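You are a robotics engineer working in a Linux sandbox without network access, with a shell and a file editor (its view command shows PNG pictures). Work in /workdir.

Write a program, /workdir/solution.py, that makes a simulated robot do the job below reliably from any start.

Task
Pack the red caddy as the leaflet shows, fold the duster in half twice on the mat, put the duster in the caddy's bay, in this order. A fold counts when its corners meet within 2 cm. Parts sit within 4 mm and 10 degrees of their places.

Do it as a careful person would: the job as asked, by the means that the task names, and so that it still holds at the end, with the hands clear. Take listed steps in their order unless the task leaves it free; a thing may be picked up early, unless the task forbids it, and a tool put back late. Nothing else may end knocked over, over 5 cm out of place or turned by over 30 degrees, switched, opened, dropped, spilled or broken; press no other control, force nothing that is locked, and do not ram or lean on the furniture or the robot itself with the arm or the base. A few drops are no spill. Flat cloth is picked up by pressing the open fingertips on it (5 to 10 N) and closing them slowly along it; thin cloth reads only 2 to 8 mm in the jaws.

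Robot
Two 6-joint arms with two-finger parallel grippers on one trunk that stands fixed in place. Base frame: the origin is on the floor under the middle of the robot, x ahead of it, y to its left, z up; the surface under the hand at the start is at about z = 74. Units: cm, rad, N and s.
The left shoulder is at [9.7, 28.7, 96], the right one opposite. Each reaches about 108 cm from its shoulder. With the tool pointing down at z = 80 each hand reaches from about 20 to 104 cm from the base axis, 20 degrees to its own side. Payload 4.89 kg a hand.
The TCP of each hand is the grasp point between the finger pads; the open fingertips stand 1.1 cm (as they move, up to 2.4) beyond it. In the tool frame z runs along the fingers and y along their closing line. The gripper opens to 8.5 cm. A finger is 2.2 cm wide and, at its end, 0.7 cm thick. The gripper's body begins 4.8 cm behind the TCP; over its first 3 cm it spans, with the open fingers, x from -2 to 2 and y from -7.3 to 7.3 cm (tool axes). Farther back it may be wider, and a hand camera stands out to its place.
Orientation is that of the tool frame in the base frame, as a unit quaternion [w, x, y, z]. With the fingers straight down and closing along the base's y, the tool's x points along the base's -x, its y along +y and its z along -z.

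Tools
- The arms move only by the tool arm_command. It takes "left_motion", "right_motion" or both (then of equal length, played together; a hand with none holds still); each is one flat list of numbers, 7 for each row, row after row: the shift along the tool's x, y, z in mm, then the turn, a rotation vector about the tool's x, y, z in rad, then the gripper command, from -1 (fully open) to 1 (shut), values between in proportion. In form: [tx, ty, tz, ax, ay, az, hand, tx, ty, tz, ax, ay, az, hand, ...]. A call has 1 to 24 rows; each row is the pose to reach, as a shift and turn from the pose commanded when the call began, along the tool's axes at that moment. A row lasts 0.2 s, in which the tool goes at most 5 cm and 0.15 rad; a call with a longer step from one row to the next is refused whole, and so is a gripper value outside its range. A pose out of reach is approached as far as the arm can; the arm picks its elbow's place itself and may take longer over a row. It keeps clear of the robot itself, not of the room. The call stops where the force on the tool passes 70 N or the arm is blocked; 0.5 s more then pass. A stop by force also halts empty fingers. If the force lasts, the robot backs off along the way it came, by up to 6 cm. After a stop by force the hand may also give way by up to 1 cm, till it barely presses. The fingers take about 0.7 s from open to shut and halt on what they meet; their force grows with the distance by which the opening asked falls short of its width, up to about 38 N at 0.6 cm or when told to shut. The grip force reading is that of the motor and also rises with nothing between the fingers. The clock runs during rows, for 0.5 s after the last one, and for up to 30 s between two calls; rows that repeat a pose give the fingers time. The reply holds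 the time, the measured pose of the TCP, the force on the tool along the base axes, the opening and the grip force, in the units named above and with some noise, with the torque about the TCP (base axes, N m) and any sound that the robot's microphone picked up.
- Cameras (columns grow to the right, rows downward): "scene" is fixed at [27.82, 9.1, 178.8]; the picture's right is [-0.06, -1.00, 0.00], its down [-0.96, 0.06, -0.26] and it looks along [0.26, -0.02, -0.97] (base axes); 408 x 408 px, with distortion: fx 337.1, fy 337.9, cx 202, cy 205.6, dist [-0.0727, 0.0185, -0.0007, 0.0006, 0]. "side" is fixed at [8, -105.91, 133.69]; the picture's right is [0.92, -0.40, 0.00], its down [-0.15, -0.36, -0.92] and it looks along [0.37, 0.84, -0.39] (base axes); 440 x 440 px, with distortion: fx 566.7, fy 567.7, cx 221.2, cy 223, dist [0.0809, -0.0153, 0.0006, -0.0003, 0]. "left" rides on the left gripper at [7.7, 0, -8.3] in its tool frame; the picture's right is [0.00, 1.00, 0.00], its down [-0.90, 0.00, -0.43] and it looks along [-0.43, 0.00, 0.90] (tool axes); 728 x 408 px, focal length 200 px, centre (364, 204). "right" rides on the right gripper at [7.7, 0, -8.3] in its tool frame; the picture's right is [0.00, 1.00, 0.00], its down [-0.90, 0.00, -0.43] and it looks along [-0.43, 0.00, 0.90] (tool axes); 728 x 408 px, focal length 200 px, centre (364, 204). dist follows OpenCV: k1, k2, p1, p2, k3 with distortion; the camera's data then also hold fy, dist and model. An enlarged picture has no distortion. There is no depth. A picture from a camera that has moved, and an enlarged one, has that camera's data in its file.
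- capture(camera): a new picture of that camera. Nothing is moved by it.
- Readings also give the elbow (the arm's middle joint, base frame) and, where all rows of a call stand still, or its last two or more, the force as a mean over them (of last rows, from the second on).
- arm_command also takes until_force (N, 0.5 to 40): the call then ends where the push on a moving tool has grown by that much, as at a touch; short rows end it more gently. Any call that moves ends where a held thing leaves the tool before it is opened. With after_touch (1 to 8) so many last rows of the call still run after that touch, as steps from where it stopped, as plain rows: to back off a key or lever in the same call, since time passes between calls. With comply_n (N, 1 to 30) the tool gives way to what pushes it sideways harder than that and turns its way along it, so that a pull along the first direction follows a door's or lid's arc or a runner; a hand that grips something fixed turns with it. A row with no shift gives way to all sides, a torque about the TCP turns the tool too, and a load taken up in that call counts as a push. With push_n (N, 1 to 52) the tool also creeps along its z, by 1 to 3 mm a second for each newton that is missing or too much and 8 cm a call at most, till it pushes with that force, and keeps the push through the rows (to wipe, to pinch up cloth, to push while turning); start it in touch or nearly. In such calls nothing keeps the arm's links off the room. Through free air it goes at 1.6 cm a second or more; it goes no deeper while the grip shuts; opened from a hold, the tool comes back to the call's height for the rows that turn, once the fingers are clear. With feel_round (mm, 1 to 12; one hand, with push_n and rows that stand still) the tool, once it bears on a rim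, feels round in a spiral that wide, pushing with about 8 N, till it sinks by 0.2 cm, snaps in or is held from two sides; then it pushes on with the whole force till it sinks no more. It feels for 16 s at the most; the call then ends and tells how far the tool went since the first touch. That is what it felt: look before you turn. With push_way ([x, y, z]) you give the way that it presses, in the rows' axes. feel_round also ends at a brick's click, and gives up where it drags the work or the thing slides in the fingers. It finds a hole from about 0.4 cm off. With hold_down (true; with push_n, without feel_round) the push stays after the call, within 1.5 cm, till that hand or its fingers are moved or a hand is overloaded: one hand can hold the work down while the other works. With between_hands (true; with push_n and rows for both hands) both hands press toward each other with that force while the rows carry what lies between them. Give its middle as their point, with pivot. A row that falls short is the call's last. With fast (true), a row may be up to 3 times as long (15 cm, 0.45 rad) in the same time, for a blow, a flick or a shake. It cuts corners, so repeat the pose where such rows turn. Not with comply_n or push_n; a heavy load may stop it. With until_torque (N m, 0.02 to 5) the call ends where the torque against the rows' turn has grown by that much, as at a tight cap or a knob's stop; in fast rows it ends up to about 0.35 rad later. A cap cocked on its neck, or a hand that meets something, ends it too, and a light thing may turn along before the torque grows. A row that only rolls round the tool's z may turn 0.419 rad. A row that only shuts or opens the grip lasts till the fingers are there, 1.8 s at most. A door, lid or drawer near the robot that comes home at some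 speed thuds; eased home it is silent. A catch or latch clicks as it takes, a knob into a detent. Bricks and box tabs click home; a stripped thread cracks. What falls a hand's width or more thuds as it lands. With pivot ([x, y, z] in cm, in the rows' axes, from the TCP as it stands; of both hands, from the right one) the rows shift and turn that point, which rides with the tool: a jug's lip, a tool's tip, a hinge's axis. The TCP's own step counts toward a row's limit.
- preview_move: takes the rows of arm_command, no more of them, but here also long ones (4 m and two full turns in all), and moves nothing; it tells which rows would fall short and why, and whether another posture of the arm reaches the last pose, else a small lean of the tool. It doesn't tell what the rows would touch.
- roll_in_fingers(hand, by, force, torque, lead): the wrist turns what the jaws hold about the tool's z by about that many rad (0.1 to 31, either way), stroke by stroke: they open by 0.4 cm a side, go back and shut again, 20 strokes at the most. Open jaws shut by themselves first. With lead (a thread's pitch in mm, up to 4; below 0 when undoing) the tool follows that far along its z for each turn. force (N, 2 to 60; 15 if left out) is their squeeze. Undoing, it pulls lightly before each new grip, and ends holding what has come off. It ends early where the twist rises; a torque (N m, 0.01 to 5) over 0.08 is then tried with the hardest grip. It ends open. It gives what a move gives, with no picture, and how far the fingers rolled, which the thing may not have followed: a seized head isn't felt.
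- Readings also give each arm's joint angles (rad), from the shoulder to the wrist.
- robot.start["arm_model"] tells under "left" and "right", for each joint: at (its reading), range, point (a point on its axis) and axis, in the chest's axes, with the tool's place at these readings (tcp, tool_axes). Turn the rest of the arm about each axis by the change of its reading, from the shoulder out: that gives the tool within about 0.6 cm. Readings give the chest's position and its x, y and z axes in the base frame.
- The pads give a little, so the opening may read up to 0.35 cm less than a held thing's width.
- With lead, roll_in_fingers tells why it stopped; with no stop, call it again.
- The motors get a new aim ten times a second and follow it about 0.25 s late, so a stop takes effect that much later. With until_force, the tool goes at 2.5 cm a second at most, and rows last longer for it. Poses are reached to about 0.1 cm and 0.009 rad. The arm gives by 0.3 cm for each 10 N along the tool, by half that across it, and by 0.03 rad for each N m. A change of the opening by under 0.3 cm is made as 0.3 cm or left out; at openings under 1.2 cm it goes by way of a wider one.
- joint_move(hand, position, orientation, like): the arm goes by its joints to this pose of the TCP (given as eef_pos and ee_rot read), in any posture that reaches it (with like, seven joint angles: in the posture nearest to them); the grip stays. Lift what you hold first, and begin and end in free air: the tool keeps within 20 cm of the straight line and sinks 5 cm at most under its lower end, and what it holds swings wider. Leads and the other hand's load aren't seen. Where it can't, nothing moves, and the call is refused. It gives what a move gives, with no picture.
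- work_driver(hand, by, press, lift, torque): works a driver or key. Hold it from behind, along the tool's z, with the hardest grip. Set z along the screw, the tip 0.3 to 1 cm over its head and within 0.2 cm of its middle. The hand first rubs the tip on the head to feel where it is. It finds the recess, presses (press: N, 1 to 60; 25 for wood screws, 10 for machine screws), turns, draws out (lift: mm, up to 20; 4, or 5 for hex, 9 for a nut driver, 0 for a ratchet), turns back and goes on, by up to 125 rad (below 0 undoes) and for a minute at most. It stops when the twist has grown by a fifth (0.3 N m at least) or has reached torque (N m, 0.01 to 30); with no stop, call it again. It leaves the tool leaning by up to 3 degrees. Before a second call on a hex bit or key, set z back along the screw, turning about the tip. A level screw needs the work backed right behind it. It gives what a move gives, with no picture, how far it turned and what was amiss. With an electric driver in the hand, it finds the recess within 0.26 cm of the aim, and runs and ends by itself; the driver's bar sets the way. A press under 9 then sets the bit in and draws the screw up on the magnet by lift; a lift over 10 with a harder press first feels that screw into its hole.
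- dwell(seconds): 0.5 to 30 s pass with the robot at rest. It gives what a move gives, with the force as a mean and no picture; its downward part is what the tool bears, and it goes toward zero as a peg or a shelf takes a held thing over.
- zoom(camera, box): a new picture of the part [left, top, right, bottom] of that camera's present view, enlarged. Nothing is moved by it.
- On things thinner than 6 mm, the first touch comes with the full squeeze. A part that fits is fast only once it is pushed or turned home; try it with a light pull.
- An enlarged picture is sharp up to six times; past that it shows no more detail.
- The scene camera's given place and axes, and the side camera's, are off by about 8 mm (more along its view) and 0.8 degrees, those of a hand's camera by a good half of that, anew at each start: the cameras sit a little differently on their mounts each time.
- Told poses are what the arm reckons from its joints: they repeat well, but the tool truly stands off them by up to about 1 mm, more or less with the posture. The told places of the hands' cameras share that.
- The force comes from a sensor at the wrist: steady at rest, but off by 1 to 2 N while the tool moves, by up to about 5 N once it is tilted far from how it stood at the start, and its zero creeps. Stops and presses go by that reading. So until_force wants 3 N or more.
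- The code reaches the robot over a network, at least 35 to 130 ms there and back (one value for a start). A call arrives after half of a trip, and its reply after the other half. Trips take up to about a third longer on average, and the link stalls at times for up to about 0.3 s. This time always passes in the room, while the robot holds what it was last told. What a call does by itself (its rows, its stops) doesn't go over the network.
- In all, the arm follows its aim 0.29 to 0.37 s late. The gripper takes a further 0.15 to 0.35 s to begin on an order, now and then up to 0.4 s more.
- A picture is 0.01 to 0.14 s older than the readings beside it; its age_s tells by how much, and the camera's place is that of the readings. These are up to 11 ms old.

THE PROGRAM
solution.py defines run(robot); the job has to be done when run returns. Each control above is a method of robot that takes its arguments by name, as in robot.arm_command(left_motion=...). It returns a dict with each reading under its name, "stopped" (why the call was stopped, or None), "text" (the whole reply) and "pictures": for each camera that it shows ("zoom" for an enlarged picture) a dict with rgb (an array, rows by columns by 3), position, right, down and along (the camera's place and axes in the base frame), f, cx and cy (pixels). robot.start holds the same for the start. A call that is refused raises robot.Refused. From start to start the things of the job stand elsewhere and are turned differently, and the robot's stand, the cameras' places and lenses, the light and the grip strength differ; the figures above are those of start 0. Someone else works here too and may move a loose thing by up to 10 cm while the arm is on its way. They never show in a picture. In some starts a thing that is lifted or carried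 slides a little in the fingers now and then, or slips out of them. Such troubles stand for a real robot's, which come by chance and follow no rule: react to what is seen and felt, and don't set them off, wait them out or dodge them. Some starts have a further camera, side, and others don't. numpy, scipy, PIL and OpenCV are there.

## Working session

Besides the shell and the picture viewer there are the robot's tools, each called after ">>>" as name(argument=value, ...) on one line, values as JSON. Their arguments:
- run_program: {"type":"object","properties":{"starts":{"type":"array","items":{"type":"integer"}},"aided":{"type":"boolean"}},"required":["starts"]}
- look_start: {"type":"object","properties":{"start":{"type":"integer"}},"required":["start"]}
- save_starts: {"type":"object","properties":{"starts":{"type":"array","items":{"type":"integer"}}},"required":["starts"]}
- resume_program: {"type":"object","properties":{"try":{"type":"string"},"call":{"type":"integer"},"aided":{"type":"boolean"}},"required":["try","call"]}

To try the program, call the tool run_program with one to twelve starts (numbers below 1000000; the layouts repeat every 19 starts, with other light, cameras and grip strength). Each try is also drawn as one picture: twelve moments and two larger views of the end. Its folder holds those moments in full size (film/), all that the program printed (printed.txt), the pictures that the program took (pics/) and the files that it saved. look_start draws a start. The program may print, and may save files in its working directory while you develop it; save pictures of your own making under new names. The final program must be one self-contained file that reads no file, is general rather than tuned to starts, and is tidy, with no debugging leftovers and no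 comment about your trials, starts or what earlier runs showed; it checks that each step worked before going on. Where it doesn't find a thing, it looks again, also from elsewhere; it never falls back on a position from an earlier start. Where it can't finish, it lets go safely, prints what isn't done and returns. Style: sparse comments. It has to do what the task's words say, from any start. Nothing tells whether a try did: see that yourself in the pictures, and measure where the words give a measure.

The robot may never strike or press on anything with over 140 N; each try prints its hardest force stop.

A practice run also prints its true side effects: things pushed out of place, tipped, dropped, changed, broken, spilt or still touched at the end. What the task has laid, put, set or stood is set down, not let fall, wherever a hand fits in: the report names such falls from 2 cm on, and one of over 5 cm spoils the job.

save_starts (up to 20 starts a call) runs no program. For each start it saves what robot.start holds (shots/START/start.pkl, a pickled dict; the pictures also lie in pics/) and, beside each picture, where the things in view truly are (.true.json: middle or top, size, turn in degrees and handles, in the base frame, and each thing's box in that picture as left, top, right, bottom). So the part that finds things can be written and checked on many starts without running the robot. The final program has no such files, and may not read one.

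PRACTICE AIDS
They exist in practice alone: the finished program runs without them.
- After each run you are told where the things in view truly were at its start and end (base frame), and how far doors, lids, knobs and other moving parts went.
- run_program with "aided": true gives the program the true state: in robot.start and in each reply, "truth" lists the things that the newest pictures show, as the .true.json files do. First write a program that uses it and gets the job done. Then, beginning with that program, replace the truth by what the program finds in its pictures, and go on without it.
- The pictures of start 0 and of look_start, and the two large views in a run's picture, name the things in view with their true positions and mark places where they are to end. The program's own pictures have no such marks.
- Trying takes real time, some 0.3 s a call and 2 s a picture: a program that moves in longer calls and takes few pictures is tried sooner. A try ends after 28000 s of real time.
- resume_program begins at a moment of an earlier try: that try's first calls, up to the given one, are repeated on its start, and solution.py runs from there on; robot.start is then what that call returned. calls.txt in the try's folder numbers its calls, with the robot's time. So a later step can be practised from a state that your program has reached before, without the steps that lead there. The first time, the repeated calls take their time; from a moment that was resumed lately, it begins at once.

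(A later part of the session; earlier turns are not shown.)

View /workdir/w/a.png

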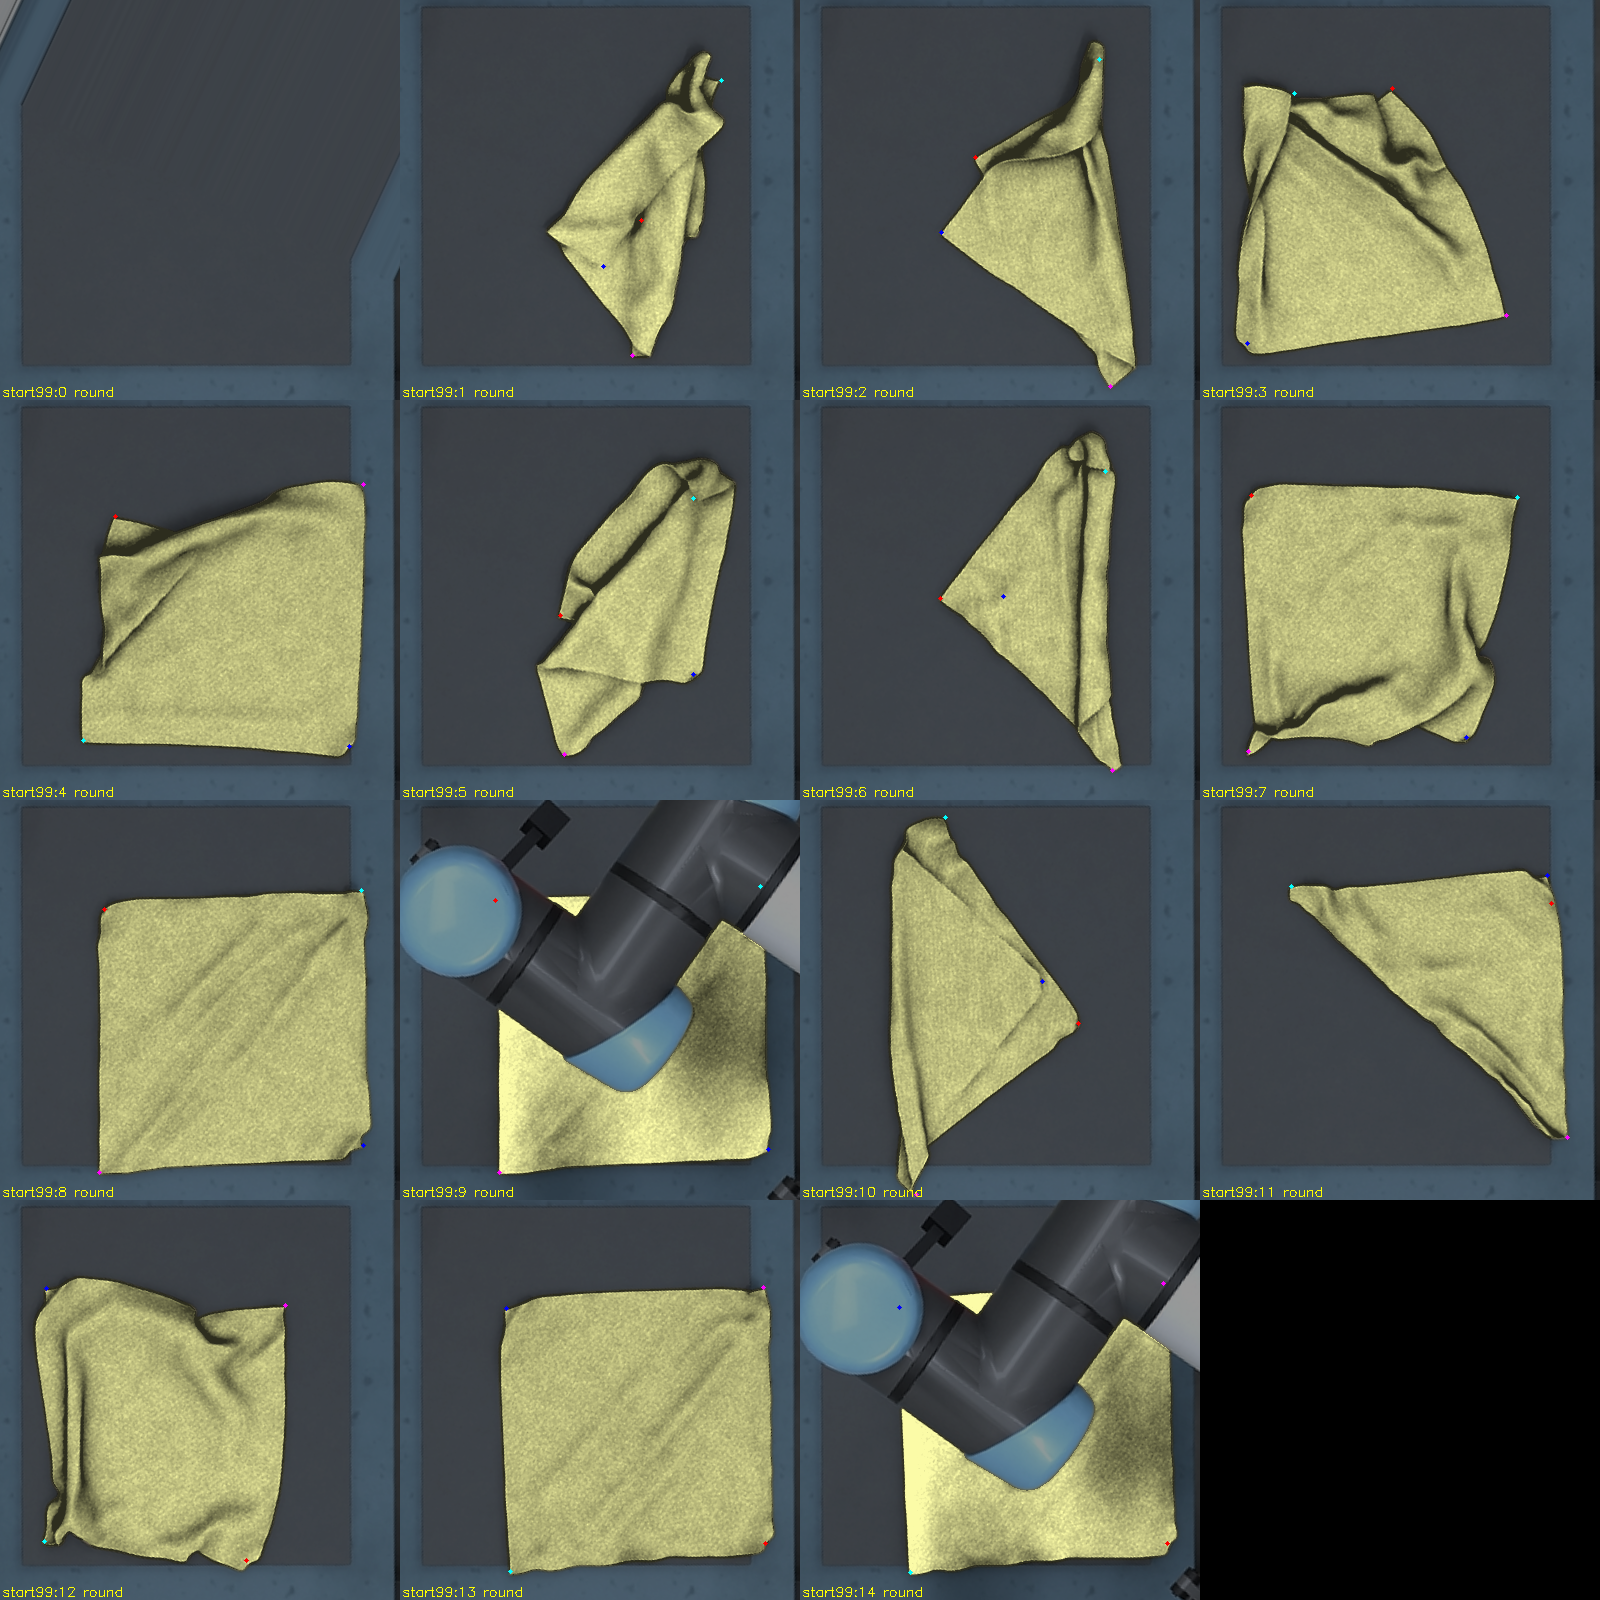

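```bash
cd /workdir; wc -l src/*.py; cat src/cloth.py
```

```text
   280 src/cloth.py
   331 src/cloth_old.py
    68 src/dbg.py
    16 src/e1.py
    37 src/e10.py
    47 src/e11.py
    26 src/e12.py
    35 src/e13.py
    26 src/e14.py
    19 src/e15.py
    21 src/e16.py
    49 src/e17.py
    63 src/e18.py
    25 src/e19.py
    25 src/e2.py
    23 src/e20.py
    22 src/e21.py
    56 src/e22.py
    40 src/e23.py
    32 src/e24.py
    72 src/e25.py
    26 src/e26.py
    30 src/e27.py
    64 src/e28.py
    57 src/e29.py
    21 src/e3.py
     9 src/e30.py
    15 src/e31.py
    48 src/e32.py
    38 src/e33.py
    12 src/e34.py
    10 src/e35.py
     8 src/e36.py
    26 src/e37.py
    55 src/e38.py
    28 src/e39.py
    14 src/e4.py
    19 src/e5.py
    25 src/e6.py
    15 src/e7.py
    62 src/e8.py
    51 src/e9.py
   106 src/edges.py
    29 src/exp1.py
    27 src/exp10.py
    29 src/exp11.py
    48 src/exp12.py
    17 src/exp13.py
    83 src/exp14.py
    51 src/exp2.py
    24 src/exp3.py
    38 src/exp4.py
    42 src/exp5.py
    27 src/exp6.py
    30 src/exp7.py
    61 src/exp8.py
    53 src/exp9.py
   100 src/explib.py
    32 src/explib2.py
    33 src/explib3.py
    20 src/explib4.py
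    38 src/explib5.py
   337 src/fold.py
   105 src/job.py
    81 src/mat.py
   233 src/motion.py
   132 src/outline.py
   388 src/pack.py
    14 src/pack0.py
   171 src/things.py
   153 src/things_old.py
   117 src/view.py
  4565 total


# Ways to pinch: turn of the closing line from the tip's bisector, opening, and how far inside. A tip shut in the jaws stays crimped.
ALONG, ACROSS, BROAD, WIDE = (0.0, 3.2, 1.1), (np.pi / 2, 4.2, 1.8), (np.pi / 2, 5.5, 2.8), (0.0, 5.5, 2.2)
ON_TOP = (np.pi / 2, 6.0, 4.2), (0.0, 6.0, 5.2)
AT_TIP, AT_HEAP = (ACROSS, BROAD, *ON_TOP), (BROAD, *ON_TOP, WIDE)
AT_CORNER = ALONG, (np.pi / 2, 3.4, 1.1), WIDE, BROAD
EMPTY = 0.125


class ClothHands:
    """Pinching, sliding and laying cloth."""

    def __init__(self, job):
        self.job, self.rig = job, job.rig
        self.arms = self.rig.left, self.rig.right
        nearer = np.clip(local(job.mat, (55, job.mat[1])), (-1.8, -3.3), (0, 3.3))
        self.site = np.r_[place(job.mat, nearer), job.mat[2]]

    def park(self, arms=None):
        """Takes the hands out of the scene camera's view, and first apart where they block each other."""
        for _ in range(3):
            legs = {}
            for arm in arms or self.arms:
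                spot = np.array([min(self.site[0] - 8, 58), self.site[1] + arm.side * 40, 99])
                high = arm.within_reach(at(arm.pos, max(arm.pos[2], 90)), arm.rot)
                aside, roll = high + (spot - high) * [0.2, 0.6, 0.6], arm.roll(arm.pos, arm.rot)
                eased = tool_down(arm.radial(aside) - np.clip(roll, -2.2, 2.2)) if abs(roll) > 2.2 else None
                legs[arm] = [dict(pos=high), dict(pos=aside, rot=eased), dict(pos=spot, rot=tool_down(arm.radial(spot) - np.clip(roll, -1.6, 1.6)))]
            if not self.rig.together({arm: leg for arm, leg in legs.items() if norm(leg[-1]['pos'] - arm.pos) > 1} or legs):
                return
            for arm, other in (self.arms, self.arms[::-1]):
                arm.move(arm.pos + at(5 * unit((arm.pos - other.pos)[:2]), 2), step=1.5)

    def level(self, point):
        if outside(local(self.job.caddy, point), CADDY_SIZE) < 0:
            return TABLE + BAY_FLOOR
        return CLOTH_LEVEL if outside(local(self.job.mat, point), MAT_SIZE) < 0.8 else TABLE

    def is_free(self, point, room):
        """Whether fingers that need this much room keep off the caddy's walls and parts."""
        point = local(self.job.caddy, point)
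        return outside(point, CADDY_SIZE) > room or outside(point - BAY_PLACE, BAY_SIZE) < -room

    @staticmethod
    def tip(arm):
        return arm.pos + arm.rot[:, 2] * tip_length(0)

    @staticmethod
    def holding(arms):
        return all(arm.opening > EMPTY for arm in arms)

    def room(self, poses, obstacles=None):
        """How far the hand stays from the packed parts and the leaflet."""
        points = np.vstack([pos + hand_points(round(width)) @ rot.T for pos, rot, width in poses])
        return room_left(points, obstacles or self.job.packer.obstacles(None, caddy=False))

    def carrying(self, arm, tip, rot):
        """The pose that holds the fingertips at `tip`, leaned for reach and away from the tall parts in the caddy."""
        for lean in np.arange(0, 0.41, 0.1):
            pose = arm.leaning(tip, turn(-heading(self.site[2]) * lean) @ rot)
            if self.room([(pose['pos'], pose['rot'], 3)], self.job.packer.parts_around()) > 2.5:
                break
        return pose

    def aim(self, arm, point, closing, width, away=None, swing=0.0, lean=0.0, strokes=()):
        """Pose that sets both fingertips round the point, with reach and room for the strokes; the camera goes toward `away` if it can."""
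        def strain(rot):
            roll = arm.roll(at(point, 77), rot)
            return max(0, abs(roll) - 2.7, abs(roll - swing) - 2.6)

        def cost(rot):
            return 10 * strain(rot) + 0.2 * abs(arm.roll(at(point, 77), rot)) - (0 if away is None else rot[:2, 0] @ unit(away))

        first, second = sorted((tool_down(closing + side * np.pi / 2) for side in (1, -1)), key=cost)
        for upright, more in product((first,) if strain(second) else (first, second), sorted(np.arange(-0.6, 0.61, 0.05), key=abs)):
            axis = upright[:, 1] * (np.sign(np.cross(UP, at(away, 0)) @ upright[:, 1]) if lean else 1)
            rot = turn(axis * (lean + more)) @ upright
            pos = at(point, self.level(point) + 1.1 * abs(rot[2, 0])) - rot[:, 2] * tip_length(width)
            places = [pos + at(shift, 0) for shift in ((0, 0), *strokes)]
            if (min(arm.slack(p + height * UP, rot) for p in places for height in (0, 3)) > 0.7
                    and self.room([(p, rot, width) for p in places]) > 0.9):
                return dict(pos=pos, rot=rot, width=width)
        return None

    def hover(self, aims, high):
        def legs(arm, aim, least):
            goal = arm.within_reach(aim['pos'] + high * UP, aim['rot'], 0.7)
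            return [dict(pos=arm.within_reach(at(arm.pos, max(arm.pos[2], aim['pos'][2] + 3, least)), arm.rot, 0.3)),
                    {**aim, 'pos': arm.within_reach(at(goal, max(goal[2], least)), aim['rot'], 0.7)}, dict(pos=goal)]

        if min(self.room(arm.path(*legs(arm, aim, 0)), self.job.packer.parts_around()) for arm, aim in aims.items()) > 1.5:
            self.rig.together({arm: legs(arm, aim, 0)[:2] for arm, aim in aims.items()})
        else:
            self.rig.together({arm: legs(arm, aim, TABLE + 17) for arm, aim in aims.items()})

    def touch(self, aims, high=8.0):
        self.hover(aims, high)
        self.rig.together({arm: [dict(pos=aim['pos'] + 1.5 * UP, step=3)] for arm, aim in aims.items()})
        self.land(aims)

    def land(self, aims):
        for (arm, aim), force in product(aims.items(), (3, 6)):
            if force == 3 or arm.pos[2] - aim['pos'][2] > 0.6:
                arm.move(aim['pos'] - 0.7 * UP, step=0.3, until_force=force)

    def draw(self, shifts, lift=4.0):
        """Presses by the downward part of each shift, slides by the rest and lifts."""
        self.rig.together({arm: [dict(pos=arm.pos + shift * UP), dict(pos=arm.pos + shift, step=0.55), dict(count=2),
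                                 dict(pos=arm.pos + at(shift, lift), step=1.5)] for arm, shift in shifts.items()})

    def gather(self, arms, press=0.3, count=6, lag=0, shift=(0, 0)):
        """Presses the open fingertips down and shuts them along the cloth; the hand rises `lag` rows after them as they lengthen."""
        shares = np.clip(np.arange(-lag, count + lag + 1) / count, 0, 1)
        self.rig.play({arm: [(arm.pos + at(np.multiply(shift, late), -press)
                              - arm.rot[:, 2] * (tip_length(arm.width * (1 - late)) - tip_length(arm.width)), arm.rot, arm.width * (1 - share))
                             for late, share in zip(shares, shares[lag:])] for arm in arms})

    def release(self, arms, width=3.0):
        self.rig.together({arm: [dict(width=width), dict(pos=arm.pos - 4 * arm.rot[:, 2], step=1.5),
                                 dict(pos=arm.within_reach(arm.pos - 4 * arm.rot[:, 2] + 4 * UP, arm.rot))] for arm in arms})

    def pinch(self, arm, pinches, away=None, swing=0.0):
        for point, closing, width in pinches:
            aim = self.aim(arm, point, closing, width, away, swing)
            if aim is None or not self.is_free(point, width / 2 + 1.3):
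                continue
            self.touch({arm: aim}, 3.5 if norm(self.tip(arm)[:2] - point) < 4 else 9)
            self.gather([arm], count=2)
            arm.move(arm.pos + 2.5 * UP, step=1.3)
            log(f'   pinch {arm.name} {width} w {arm.opening} {self.job.rel(arm)}')  #DBG
            if self.holding([arm]):
                return True
        return False

    def pinch_two(self, pinches):
        """Pinches two spots, one with each hand; gives the hands' axes at the pinch, or None."""
        points = [choices[0][0] for choices in pinches]

        def cost(arms):
            apart = sum(arm.side * point for arm, point in zip(arms, points))
            facing = bearing(apart) - np.pi / 2
            poses = {arm: (at(point, 77), tool_down(facing - arm.side * np.pi / 2)) for arm, point in zip(arms, points)}
            return (abs(wrap(facing - self.site[2] / 2)) + 0.3 * max(0, 7 - self.rig.clearance(*(poses[arm] for arm in self.arms)))
                    + 0.2 * sum(max(0, 1 - arm.slack(*pose)) for arm, pose in poses.items()))

        first, second = min((self.arms, self.arms[::-1]), key=cost)
        apart = first.side * (points[0] - points[1])
        swing = wrap(self.site[2] - bearing(apart) + np.pi / 2)
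        if not self.pinch(first, pinches[0], first.side * apart, swing):
            return None
        upright, lean = {first: first.rot}, np.clip((24 - norm(apart)) / 20, 0, 0.75)
        if lean > 0.05:
            first.move(**first.leaning(self.tip(first), turn(np.cross(UP, at(first.side * unit(apart), 0)) * lean) @ first.rot))
        if not self.pinch(second, pinches[1], second.side * apart, swing):
            first.move(first.pos - 1.8 * UP, step=1)
            return self.release([first])
        upright[second] = second.rot
        return {arm: turn(UP * (bearing(rot[:, 1]) - np.pi / 2)) @ tool_down(0) for arm, rot in upright.items()}

    def lay_by_two(self, pinches, centre):
        """Hangs the cloth taut between both hands, shakes it out and draws it onto the mat; gives the place of the held edge."""
        upright = self.pinch_two(pinches)
        if not upright:
            return None
        left, right = (self.tip(arm)[:2] for arm in self.arms)
        middle, gap, facing = (left + right) / 2, max(norm(left - right), 21), bearing(left - right) - np.pi / 2
        way = -1 if (centre - middle) @ flat(facing) > 0 else 1
        swing, top = wrap(self.site[2] - facing), DUSTER_SIDE + 2

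        def stage(xy, height, gap, share=1.0, **pace):
            side = heading(facing + swing * share + np.pi / 2) * gap / 2
            return {arm: dict(**self.carrying(arm, at(xy, CLOTH_LEVEL + height) + arm.side * side, turn(UP * swing * share) @ upright[arm]), **pace)
                    for arm in self.arms}

        def go(stages, **options):
            return self.rig.together({arm: [s[arm] for s in stages] for arm in self.arms}, **options)

        def along(distance):
            return place(self.site, [way * distance, np.interp(distance, (-12, 4), (3, 0))])

        lifted, start = middle + 0.7 * (centre - middle), along(-17)
        stages = [stage(lifted, share * top, gap, 0, step=3) for share in (0.7, 1)]
        stages += [stage(lifted + (start - lifted) * t, top, gap, t) for t in np.linspace(0, 1, 2 + int(abs(swing) / 0.3))[1:]]
        go(stages + stages[-1:] * 2)
        go([stage(start, top, 33.5, step=0.4)], until_force=3)
        gap = norm(self.tip(self.arms[0]) - self.tip(self.arms[1])) - 0.8
        log(f'   taut {gap:.1f} way {way} {[a.opening for a in self.arms]}')  #DBG
        diagonal = gap > 29
        go([stage(start, top, gap)])
        if self.holding(self.arms):
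            go([stage(along(s - 16), top + 2, gap, step=14) for s in (-3, -3, 7, 7, -3, -3, 7, 7, 0, 0, 0, 0, 0)], fast=True)
        if not self.holding(self.arms):
            log('   LOST')  #DBG
            empty, other = sorted(self.arms, key=lambda arm: arm.opening)
            self.park([empty])
            return self.draw_out(other, self.tip(other)) if self.holding([other]) else None
        landing = (((-12, 17, 3), (4, 5, 3), (9, 2.5, 2), (8.5, 0.7, 1)) if diagonal else
                   ((-17, top - 2.5, 2.5), (-7, top - 7, 2.5), (7.7, 8, 3), (14.2, 2.5, 2), (14.2, 0.7, 1)))
        go([stage(along(distance), height, gap, step=step) for distance, height, step in landing])
        self.release(self.arms)
        return along(landing[-1][0])

    def arm_for(self, point):
        return max(self.arms, key=lambda arm: min(2, arm.slack(at(point, 78), tool_down(0))) + 0.02 * arm.side * (local(self.site, point)[1] + 10))

    def lay_by_one(self, spot, ways, centre):
        arm = self.arm_for(spot.point)
        return self.draw_out(arm, centre) if self.pinch(arm, spot.pinches(ways)) else None

    def draw_out(self, arm, centre):
        """Hangs the cloth from one hand and draws it out across the mat; gives the place of the held end."""
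        start, end = place(self.site, [10 * arm.side, 22]), place(self.site, [-9 * arm.side, -13])
        way, rot = unit(end - start), tool_down(bearing(arm.rot[:, 1]) - np.pi / 2)
        swing = np.clip(arm.roll(at(start, 110), rot), -2.2, 2.2) - arm.roll(at(start, 110), rot)
        arm.follow(dict(**arm.leaning(at(centre, 100), rot), step=3), *(
            dict(**self.carrying(arm, at(xy, CLOTH_LEVEL + height), turn(-UP * swing) @ rot), step=step, count=count) for xy, height, step, count in
            ((start, 39, 4, 1), (start, 39, 4, 3), (start + 7 * way, 32, 2.5, 1), (end - 8 * way, 7, 3, 1), (end + way, 3, 2, 1), (end, 0.8, 1, 1))))
        self.release([arm])
        return end

    def lay_doubled(self, way, swing, centre, drop=11.3):
        """Lifts the ridge that both hands hold until its two halves hang, and draws them out flat behind it."""
        self.rig.together({arm: [dict(count=2)] for arm in self.arms})
        log('   ridge', [a.opening for a in self.arms])  #DBG
        if not self.holding(self.arms):
            self.release(self.arms)
            return False
        tips, rots = {arm: self.tip(arm)[:2] for arm in self.arms}, {arm: arm.rot for arm in self.arms}
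        middle, over = sum(tips.values()) / 2, np.cross(UP, at(way, 0))

        def go(*stages):
            legs = {arm: [] for arm in self.arms}
            for (xy, height, share, tilt, step), arm in product(stages, self.arms):
                spin = turn(UP * swing * share)
                tip = at(xy, CLOTH_LEVEL + height) + spin @ at(tips[arm] - middle, 0)
                legs[arm].append(dict(**arm.leaning(tip, turn(over * tilt) @ spin @ rots[arm], 1.0), step=step))
            self.rig.together(legs)

        end = centre + (drop / 2 - 1) * way
        start = end - 22 * way
        go((middle, drop + 5, 0, 0, 1.5), *((middle + (start - middle) * t, drop + 5, t, 0, 2.5) for t in (0.5, 1, 1, 1)))
        self.job.show('   hang')  #DBG
        go(*((end - back * way, height, 1, tilt, 1.2) for back, height, tilt in
             ((22, drop + 1, 0), (12, drop - 2, 0.25), (6, drop / 2 + 0.4, 0.45), (0, 1.6, 0.7))))
        held = self.holding(self.arms)
        self.job.show(f'   laid {[a.opening for a in self.arms]}')  #DBG
        self.release(self.arms, 2.4)
        return held

    def iron(self, strokes):
        """Comes down on tips from outside, which uncurls them, and draws the fingertips to their goals; strokes holds a Spot, a goal and a press for each arm."""
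        aims, outs = {}, {arm: -flat(stroke[0].inward) for arm, stroke in strokes.items()}
        for arm, (spot, goal, _) in strokes.items():
            aim = self.aim(arm, spot.point, spot.inward, 0.0, outs[arm], strokes=[goal - spot.point, 1.5 * outs[arm]])
            if aim and self.is_free(goal, 1.8):
                aims[arm] = aim
        if len(aims) == 2 and self.rig.clearance(*((aims[arm]['pos'], aims[arm]['rot']) for arm in self.arms)) < 3:
            for arm in self.arms:
                self.park()
                self.iron({arm: strokes[arm]})
        elif aims:
            above = {arm: aim['pos'] + at(2 * outs[arm], 0) for arm, aim in aims.items()}
            self.hover({arm: {**aim, 'pos': above[arm]} for arm, aim in aims.items()}, 5)
            self.rig.together({arm: [dict(pos=above[arm] + 2.5 * UP, step=2), dict(pos=aim['pos'] + 0.6 * UP, step=0.8)] for arm, aim in aims.items()})
            self.land(aims)
            self.draw({arm: at(strokes[arm][1] - strokes[arm][0].point, -strokes[arm][2]) for arm in aims})

    def slide(self, strokes, press=0.08):
        """Presses fingertips on the top layer and slides it; strokes holds a point and a shift for each arm."""
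        aims = {}
        for arm, (point, shift) in strokes.items():
            options = (self.aim(arm, point, bearing(arm.rot[:, 1]) + angle, 0.0, arm.rot[:2, 0], strokes=[shift])
                       for angle in (0, 0.6, -0.6, 1.2, -1.2))
            aim = next(filter(None, options), None)
            if aim:
                aims[arm] = aim
        if aims:
            self.touch(aims, 6)
            self.draw({arm: at(strokes[arm][1], -press) for arm in aims})
```

```bash
cd /workdir; cat src/fold.py
```

```text
RIM = 0.9
# Seconds on the robot's clock: for the whole job, for one more attempt from a heap, and for folding and stowing alone.
PATIENCE, ATTEMPT, FOLDING = 2400, 400, 150


class Duster:
    """Spreads the duster, folds it twice and puts it away."""

    def __init__(self, job):
        self.job, self.rig, self.hands = job, job.rig, ClothHands(job)
        self.site, self.arms = self.hands.site, self.hands.arms
        self.rig.soft_work, self.held = True, None
        self.first_way = flat(0.75 * np.pi)
        self.second_way = leftward(self.first_way)

    def time_left(self):
        return PATIENCE - self.rig.reply['clock']

    def silhouette(self, view):
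        blobs = cv2.findContours(yellow(view.rgb), cv2.RETR_EXTERNAL, cv2.CHAIN_APPROX_NONE)[0]
        outlines = [Outline(view.on_level(blob[:, 0], CLOTH_LEVEL + 0.2)[:, :2], view) for blob in blobs
                    if cv2.contourArea(blob) > 150 and in_picture(view, blob[:, 0], 1).all()]
        return max((outline for outline in outlines if 70 < outline.area < 950 and norm(outline.centre - self.site[:2]) < 62),
                   key=lambda outline: outline.area, default=None)

    def look(self, near=None):
        self.hands.park()
        scene = self.job.scene
        outline = self.silhouette(scene.close_up(block(self.site if near is None else near, (24, 24), TABLE, TABLE)))
        for view in () if outline else self.job.sightings():
            rough = self.silhouette(view)
            if rough:
                self.hands.park()
                return self.silhouette(scene.close_up(block(rough.centre, (24, 24), TABLE, TABLE))) or rough
        if not outline:
            raise Failed('the duster was not found')
        return outline

    def look_closely(self, near=None):
        outline = self.look(near)
        around = outline.centre + 1.3 * (outline.points - outline.centre)
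        return self.silhouette(self.job.scene.close_up(np.insert(around, 2, CLOTH_LEVEL, axis=1))) or outline

    def unevenness(self, outline):
        """How far the sides and how far the tips are from those of the duster lying flat, in cm."""
        q = outline.quadrangle(self.site[2])
        sides = np.linalg.norm(q - np.roll(q, 1, 0), axis=1)
        border = np.array([np.linspace(a, b, 10, endpoint=False) for a, b in zip(q, np.roll(q, 1, 0))])
        gaps = np.linalg.norm(border[:, :, None] - outline.points, axis=-1).min(-1)
        log(f'   sides {sides.round(1)} gaps {gaps[:, 0].round(1)} {gaps[:, 2:9].max():.1f} skew {norm(q[0] - q[2]) - norm(q[1] - q[3]):.1f}')  #DBG
        skew = abs(norm(q[0] - q[2]) - norm(q[1] - q[3]))
        return max(0.7 * (DUSTER_SIDE - sides.min()), gaps[:, 2:9].max(), 0.45 * skew), (gaps[:, 0] * [1, 0.6, 0.6, 1]).max()

    def iron(self, outline, unroll):
        """Draws the corners out square. A tip tucked under is rolled out by shifting the whole duster away from it."""
        middle, ahead, _ = outline.frame(self.site[2])
        q, outs = outline.quadrangle(self.site[2]), [flat(bearing(ahead) + np.pi / 4 + k * np.pi / 2) for k in range(4)]
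        tips = [outline.leaves(corner - 5 * out, out) for corner, out in zip(q, outs)]
        gaps = [(corner - tip) @ out for corner, tip, out in zip(q, tips, outs)]
        missing = [max(0, DUSTER_SIDE / np.sqrt(2) - (tip - middle) @ out) for tip, out in zip(tips, outs)]

        def stroke(pair, plan):
            self.hands.iron({arm: (Spot(tips[k] - inset * outs[k], bearing(-outs[k])), tips[k] + (run - inset) * outs[k], press)
                             for arm, k in zip(self.arms, (pair, pair + 2)) for inset, run, press in [plan(k)]})

        worst = int(np.argmax(gaps))
        shift = 2 * gaps[worst] + 0.5
        if unroll and gaps[worst] > 0.7 and outside(local(self.job.mat, q - shift * outs[worst]), MAT_SIZE).max() < 3:
            log('   unroll', worst, gaps[worst])  #DBG
            return stroke(worst % 2, lambda k: (gaps[k] + 0.65, -shift, 0.0) if k == worst else (2.5, shift + 0.4, 0.1))
        for pair in sorted((0, 1), key=lambda k: sum(missing[k::2])):
            if max(missing[pair::2]) >= min(0.6, max(missing)):
                stroke(pair, lambda k: (1.3, 1.3 + missing[k], 0.0))

    def best_edge(self, outline):
        """The two cleanest corners that lie an edge apart."""
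        def flaw(k):
            was_held = self.held is not None and (outline.point(k) - outline.centre) @ unit(self.held - outline.centre) > 4
            return (abs(outline.corner(k)[0] - np.pi / 2) * 4 + 2 * was_held
                    + max(0, 14 - min(outline.straight(k, 1), outline.straight(k, -1))) / 5)

        flaws = {k: flaw(k) for k in outline.tips()}
        edges = {(a, b): outline.point(a) - outline.point(b) for a, b in product(flaws, flaws) if a < b}
        costs = {(a, b): flaws[a] + flaws[b] + abs(norm(edge) - DUSTER_SIDE) / 2 + abs(unit(edge) @ flat(self.site[2] / 2))
                 for (a, b), edge in edges.items() if norm(edge) > 18}
        return min(costs, key=costs.get, default=None)

    def next_step(self, outline, last):
        """Names the step that leads on from a heap by way of a kite and a triangle to a square."""
        first, second = (outline.point(k) for k in outline.ends())
        apex = outline.point(outline.apex())
        if outside(local(self.job.mat, outline.centre), MAT_SIZE) > -4 or outside(local(self.job.caddy, outline.points), CADDY_SIZE).min() < -1.5:
            return 'fetch'
        if last == 'fold' and outline.area < 470:
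            return 'peel'
        if outline.area > 470 and self.best_edge(outline):
            return 'edge'
        if norm(first - second) < (27 if last == 'fetch' else 24):
            return 'tip'
        wide = abs((apex - first) @ leftward(unit(second - first))) > 15
        return 'triangle' if wide and min(norm(apex - first), norm(apex - second)) > 21.5 else 'kite'

    def open_further(self, outline, step):
        """Does such a step; gives the place where the held part was laid."""
        hands, ends = self.hands, sorted(outline.ends(), key=lambda k: outline.corner(k)[0])
        if step == 'edge':
            return hands.lay_by_two([outline.spot(k).pinches(AT_CORNER) for k in self.best_edge(outline)], outline.centre)
        if step == 'triangle':
            return self.open_triangle(outline.spot(outline.apex(), 6), outline.point(ends[0]))
        if step == 'kite':
            return hands.lay_by_two([outline.spot(k).pinches(AT_TIP) for k in ends], outline.centre)
        if step == 'tip':
            end = ends[0] if self.held is None else max(ends, key=lambda k: norm(outline.point(k) - self.held))
            return hands.lay_by_one(outline.spot(end), AT_TIP, outline.centre)
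        if step == 'peel':
            corner = outline.point(outline.nearest(outline.quadrangle(bearing(self.first_way))[2]))
            return hands.lay_by_one(Spot(corner, bearing(self.first_way + self.second_way)), self.job.variant or ON_TOP, outline.centre)
        spots = [Spot(point, bearing(outline.centre - point)) for point in outline.points[::4]]
        spots = [spot for spot in spots if hands.is_free(spot.point + 2.5 * flat(spot.inward), 4.6)]
        if not spots:
            raise Failed('the duster lies where it cannot be taken')
        wanted = self.site[:2] if step == 'fetch' else outline.point(outline.apex())
        spot = min(spots, key=lambda spot: norm(spot.point - wanted))
        return hands.lay_by_one(spot, AT_HEAP if step == 'fetch' else (*ON_TOP, *AT_TIP), outline.centre)

    def open_triangle(self, apex, end):
        """Slides the upper of the two corners at the apex out beyond the lower one, and takes it with one end."""
        out = -flat(apex.inward)
        self.hands.slide({self.hands.arm_for(apex.point): (apex.point - 5 * out, 5.5 * out)})
        outline = self.look()
        corner = int((outline.points @ out).argmax())
        self.job.show(f'   slid {(outline.point(corner) - apex.point) @ out:.1f}')  #DBG
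        end = min(outline.ends(), key=lambda k: norm(outline.point(k) - end))
        return self.hands.lay_by_two([outline.spot(corner).pinches(AT_CORNER), outline.spot(end).pinches((ALONG, *AT_TIP))], outline.centre)

    def spread_out(self, near=None):
        """Gives the outline once the duster lies flat on the mat; it is looked for at `near`, or else lies there badly folded."""
        steps, ironed, self.held = ['fold' if near is None else 'heap'], 0, None
        while True:
            outline = self.look(near)
            self.job.keep('round', outline.view, outline=outline.points)  #DBG
            self.job.show(f'round {len(steps)} area {outline.area:.0f}')  #DBG
            on_mat = outside(local(self.job.mat, outline.centre), MAT_SIZE) < -8
            bent, blunt = self.unevenness(outline) if outline.area > 640 and on_mat else (np.inf, np.inf)
            if max(bent, blunt) < (0.6 + 0.1 * ironed if self.time_left() > FOLDING else 4):
                return outline
            if self.time_left() < FOLDING:
                raise Failed('the duster could not be spread out')
            if ironed < 3 and bent < 3.0 - 0.6 * ironed:
                log('  iron', round(bent, 1), round(blunt, 1))  #DBG
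                self.iron(outline, ironed == 1)
                ironed += 1
                continue
            if max(bent, blunt - 0.3) < 0.7 + 0.15 * steps.count('edge'):
                return outline
            step = self.next_step(outline, steps[-1])
            repeats = {'edge': 4, 'tip': 3}.get(step, 2)
            if steps[-repeats:] == [step] * repeats:
                step = 'flank'
            log('  ' + step)  #DBG
            steps, ironed = steps + [step], 0
            self.held = self.open_further(outline, step)
            near = outline.centre if self.held is None else None

    def fold_once(self, outline):
        """Gathers a ridge at both ends of the middle line and lays the duster down doubled along it, the upper half a little short."""
        middle, ahead, across = outline.frame(self.site[2])
        middle = middle + 0.65 * RIM * ahead
        hands, swing = self.hands, wrap(bearing(self.first_way) - np.pi / 2 - bearing(across))
        aims = {arm: hands.aim(arm, outline.leaves(middle, arm.side * across) - arm.side * 1.4 * across,
                               bearing(across) + np.pi / 2, 5.6, arm.side * across, swing) for arm in self.arms}
        if not all(aims.values()):
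            return False
        hands.touch(aims)
        hands.gather(self.arms, 0.25, 12, 2)
        return hands.lay_doubled(self.first_way, swing, self.site[:2] + 2 * self.first_way)

    def even_hems(self):
        """Slides the upper half until it leaves an even rim of the lower half bare; gives the strip's outline, or None."""
        for attempt in range(6):
            strip = self.look_closely()
            q, (middle, way, onward) = strip.quadrangle(bearing(self.first_way)), strip.frame(bearing(self.first_way))
            self.job.keep('strip', strip.view, names=self.job.names, outline=strip.points)  #DBG
            if not (360 < strip.area < 470 and 25.5 < norm(q[0] + q[1] - q[2] - q[3]) / 2 < 30.5):
                self.job.show(f'  STRIP bad {strip.area:.0f}')  #DBG
                return None
            bare = top_layer_inset(strip.view, q[1], q[2], CLOTH_LEVEL + 0.3)
            if not bare.any():
                widths = [norm(strip.leaves(middle + x * onward, way) - strip.leaves(middle + x * onward, -way)) for x in (9.3, 0, -9.3)]
                bare = np.minimum(0, DUSTER_SIDE - 2 * np.array(widths))
            self.job.show(f'  STRIP {strip.area:.0f} bare {bare.round(1)}')  #DBG
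            excess = bare - RIM
            if np.abs(excess[::2]).max() < 0.3 + 0.06 * attempt and abs(excess[1]) < 0.25 + 0.03 * attempt:
                return strip
            mean, slope, strokes = (excess.sum() + excess[1]) / 4, (excess[0] - excess[2]) / 18.6, {}
            for arm in self.arms:
                x = -arm.side * 10.0
                pull = mean + slope * x
                from_crease = 10.5 if pull > -0.2 else 5.0
                point = strip.leaves(middle + x * onward, way) - (from_crease - max(0, pull) / 2) * way
                strokes[arm] = point, 1.1 * (-pull * way - slope * from_crease * onward)
            self.hands.slide(strokes)
        return None

    def hem_seen(self, hem, way):
        """The outermost edge near this point, as the right hand's camera sees it."""
        view = self.job.hand_camera.close_up(block(hem, (4, 4), CLOTH_LEVEL, CLOTH_LEVEL))
        self.job.keep('hem', view)  #DBG
        steps = np.arange(-3, 3, 0.05)
        points = hem + np.linspace(-3, 3, 9)[:, None, None] * leftward(way) + steps[:, None] * way
        seen = sample(yellow(view.rgb), view.project(np.insert(points, 2, CLOTH_LEVEL, axis=-1)))
        return hem + way * np.percentile(steps[seen.argmax(1)], 70)

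    def fold_again(self, strip):
        """The same across the strip. Fingers gather only what they touch, so one hand leans onto the bare rim."""
        hands, (left, right) = self.hands, self.arms
        middle, way, onward = strip.frame(bearing(self.first_way))
        hem, crease = (strip.leaves(middle - 0.3 * onward, side * way) for side in (-1, 1))

        def aim(arm, edge, inset, lean):
            return hands.aim(arm, edge - arm.side * way * inset, bearing(onward), 5.6, arm.side * way, lean=lean)

        aims = {left: aim(left, crease, 1.6, 0.35), right: aim(right, hem, 0.85, 0.4)}
        if not all(aims.values()):
            return False
        hands.hover(aims, 8)
        hands.hover(aims, 3)
        aims[right] = aim(right, self.hem_seen(hem, way), 0.85, 0.4) or aims[right]
        hands.touch(aims, 3)
        log('   landed', [(round(a.pos[2] - aims[a]['pos'][2], 2), a.read('contact_force').tolist()) for a in self.arms])  #DBG
        hands.gather(self.arms, 0.25, 12, 2, 2.8 * onward)
        log('   forces', [a.read('contact_force').tolist() for a in self.arms])  #DBG
        self.job.keep('ends', self.job.hand_camera.whole())  #DBG
        self.job.show(f'  gathered {[a.opening for a in self.arms]}')  #DBG
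        return hands.lay_doubled(onward, 0, self.site[:2] + 5 * onward)

    def top_tip(self, packet, way):
        """The outermost corner on the packet's open sides, and how far inside it the top layer's tip lies."""
        q, level = packet.quadrangle(bearing(way)), self.hands.level(packet.centre) + 0.7
        hem, end = top_layer_inset(packet.view, q[1], q[2], level), top_layer_inset(packet.view, q[2], q[3], level)
        _, way, onward = packet.frame(bearing(way))
        near = packet.points[np.linalg.norm(packet.points - q[2], axis=1) < 6]
        corner = q[2] if len(near) == 0 else (near @ way).min() * way + (near @ onward).min() * onward
        log('   insets', hem.round(1), end.round(1), 'size', np.ptp(packet.points @ way).round(1), np.ptp(packet.points @ onward).round(1))  #DBG
        return corner, max(0, 1.25 * hem[2] - 0.25 * hem[0]) * way + max(0, 1.25 * end[0] - 0.25 * end[2]) * onward

    def corner_gap(self, packet, way):
        """How far apart the four corners lie, judged by the top tip and by the packet's excess size."""
        self.job.keep('packet', packet.view, names=self.job.names, outline=packet.points, way=way)  #DBG
        if not 165 < packet.area < 240:
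            return np.inf
        excess = np.sqrt(np.prod(cv2.minAreaRect(packet.points.astype(np.float32))[1])) - DUSTER_SIDE / 2
        gap = norm(self.top_tip(packet, way)[1])
        self.job.show(f'  PACKET {packet.area:.0f} gap {gap:.1f} excess {excess:.2f}')  #DBG
        return max(gap, 2.7 * excess)

    def even_corners(self):
        """Draws the top layer's tip out toward the others where it falls short."""
        for attempt in range(3):
            packet = self.look_closely()
            if attempt == 2 or not 1.5 < self.corner_gap(packet, self.first_way) < 3.5:
                break
            corner, gap = self.top_tip(packet, self.first_way)
            if norm(gap) < 1.5:
                break
            inward = unit(self.first_way + self.second_way)
            self.hands.slide({self.rig.left: (corner + gap + 2 * inward, -unit(gap) * min(2.0, norm(gap) - 0.6))}, 0.06)
        return packet

    def put_in_bay(self, outline, high=4.2):
        """Draws the folded duster by its second crease over the rim, low enough for it to stay flat."""
        hands, arm, caddy = self.hands, self.rig.right, self.job.caddy
        middle, way, _ = outline.frame(bearing(self.second_way))
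        bay, inward = place(caddy, BAY_PLACE), flat(caddy[2] - np.pi / 2)
        swing = wrap(bearing(inward) - bearing(way))
        aim = hands.aim(arm, outline.leaves(middle, way) - 2.3 * way, bearing(way), 6.0, swing=swing)
        if aim is None:
            return False
        aim['rot'] = turn(np.cross(UP, at(way, 0)) * 0.06) @ aim['rot']
        hands.touch({arm: aim})
        hands.gather([arm], count=7, shift=-2.6 * way)
        log('   carry', arm.opening)  #DBG
        if not hands.holding([arm]):
            hands.release([arm])
            return False
        start, rot = hands.tip(arm)[:2], arm.rot
        knots = np.array([start, start + 6 * way, bay - 14 * inward, bay - 6 * inward])

        def leg(xy, height, share=1.0):
            return dict(**arm.leaning(at(xy, CLOTH_LEVEL + height), turn(UP * swing * share) @ rot), step=1.5)

        curve = [leg([(1 - t) ** 3, 3 * t * (1 - t) ** 2, 3 * t * t * (1 - t), t ** 3] @ knots, min(high, 1.5 + 5 * t), t)
                 for t in np.linspace(0, 1, 9)[1:]]
        landing = [leg(bay + along * inward, height) for along, height in ((0, high), (3, high - 1), (4.5, 1.5), (3, 0.6))]
        arm.follow(leg(start + way, 1.5, 0), *curve, *landing)
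        hands.release([arm])
        return True

    def fold(self, near):
        """Gives the outline of the duster folded twice, or None."""
        outline = self.spread_out(near)
        self.job.name_corners(self, outline)  #DBG
        if not self.fold_once(outline):
            return None
        strip = self.even_hems() or (self.time_left() < ATTEMPT and self.look_closely())
        return self.even_corners() if strip and self.fold_again(strip) else None

    def seen_in_bay(self):
        """The duster's outline if it lies within the bay."""
        job = self.job
        job.stand_aside(self.rig.right)
        job.follow_caddy()
        packet = self.silhouette(job.scene.close_up(place(job.caddy, block(BAY_PLACE, (12, 12), TABLE, TABLE + RIM_TOP))))
        log('  in bay', packet and outside(local(job.caddy, packet.points) - BAY_PLACE, BAY_SIZE).max())  #DBG
        return packet if packet and outside(local(job.caddy, packet.points) - BAY_PLACE, BAY_SIZE).max() < 1 else None

    def fold_and_stow(self):
        """Begins afresh whenever a fold or the stowing has come out badly, as long as there is time for it."""
        near = place(self.job.mat, (10, 30))
        while self.time_left() > FOLDING:
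            packet, near = self.fold(near), None
            allowed = np.interp(self.time_left(), (ATTEMPT, 6 * ATTEMPT), (2.2, 1.7))
            gap = self.corner_gap(packet, self.first_way) if packet else np.inf
            if not packet or (gap > allowed and self.time_left() > ATTEMPT):
                continue
            self.job.follow_caddy()
            if not (self.put_in_bay(packet) or self.put_in_bay(self.look_closely())):
                continue
            packet, near = self.seen_in_bay(), place(self.job.caddy, BAY_PLACE)
            if self.job.frame: self.job.frame = (near, flat(self.job.caddy[2] + np.pi / 2), flat(self.job.caddy[2]), self.job.names)  #DBG
            if packet and max(gap, self.corner_gap(packet, -flat(self.job.caddy[2]))) <= allowed:
                return
            if packet and self.time_left() < ATTEMPT:
                raise Failed('it lies folded in the bay, but its corners seem to be over 2 cm apart')
        raise Failed('no neat fold came about in time')
```

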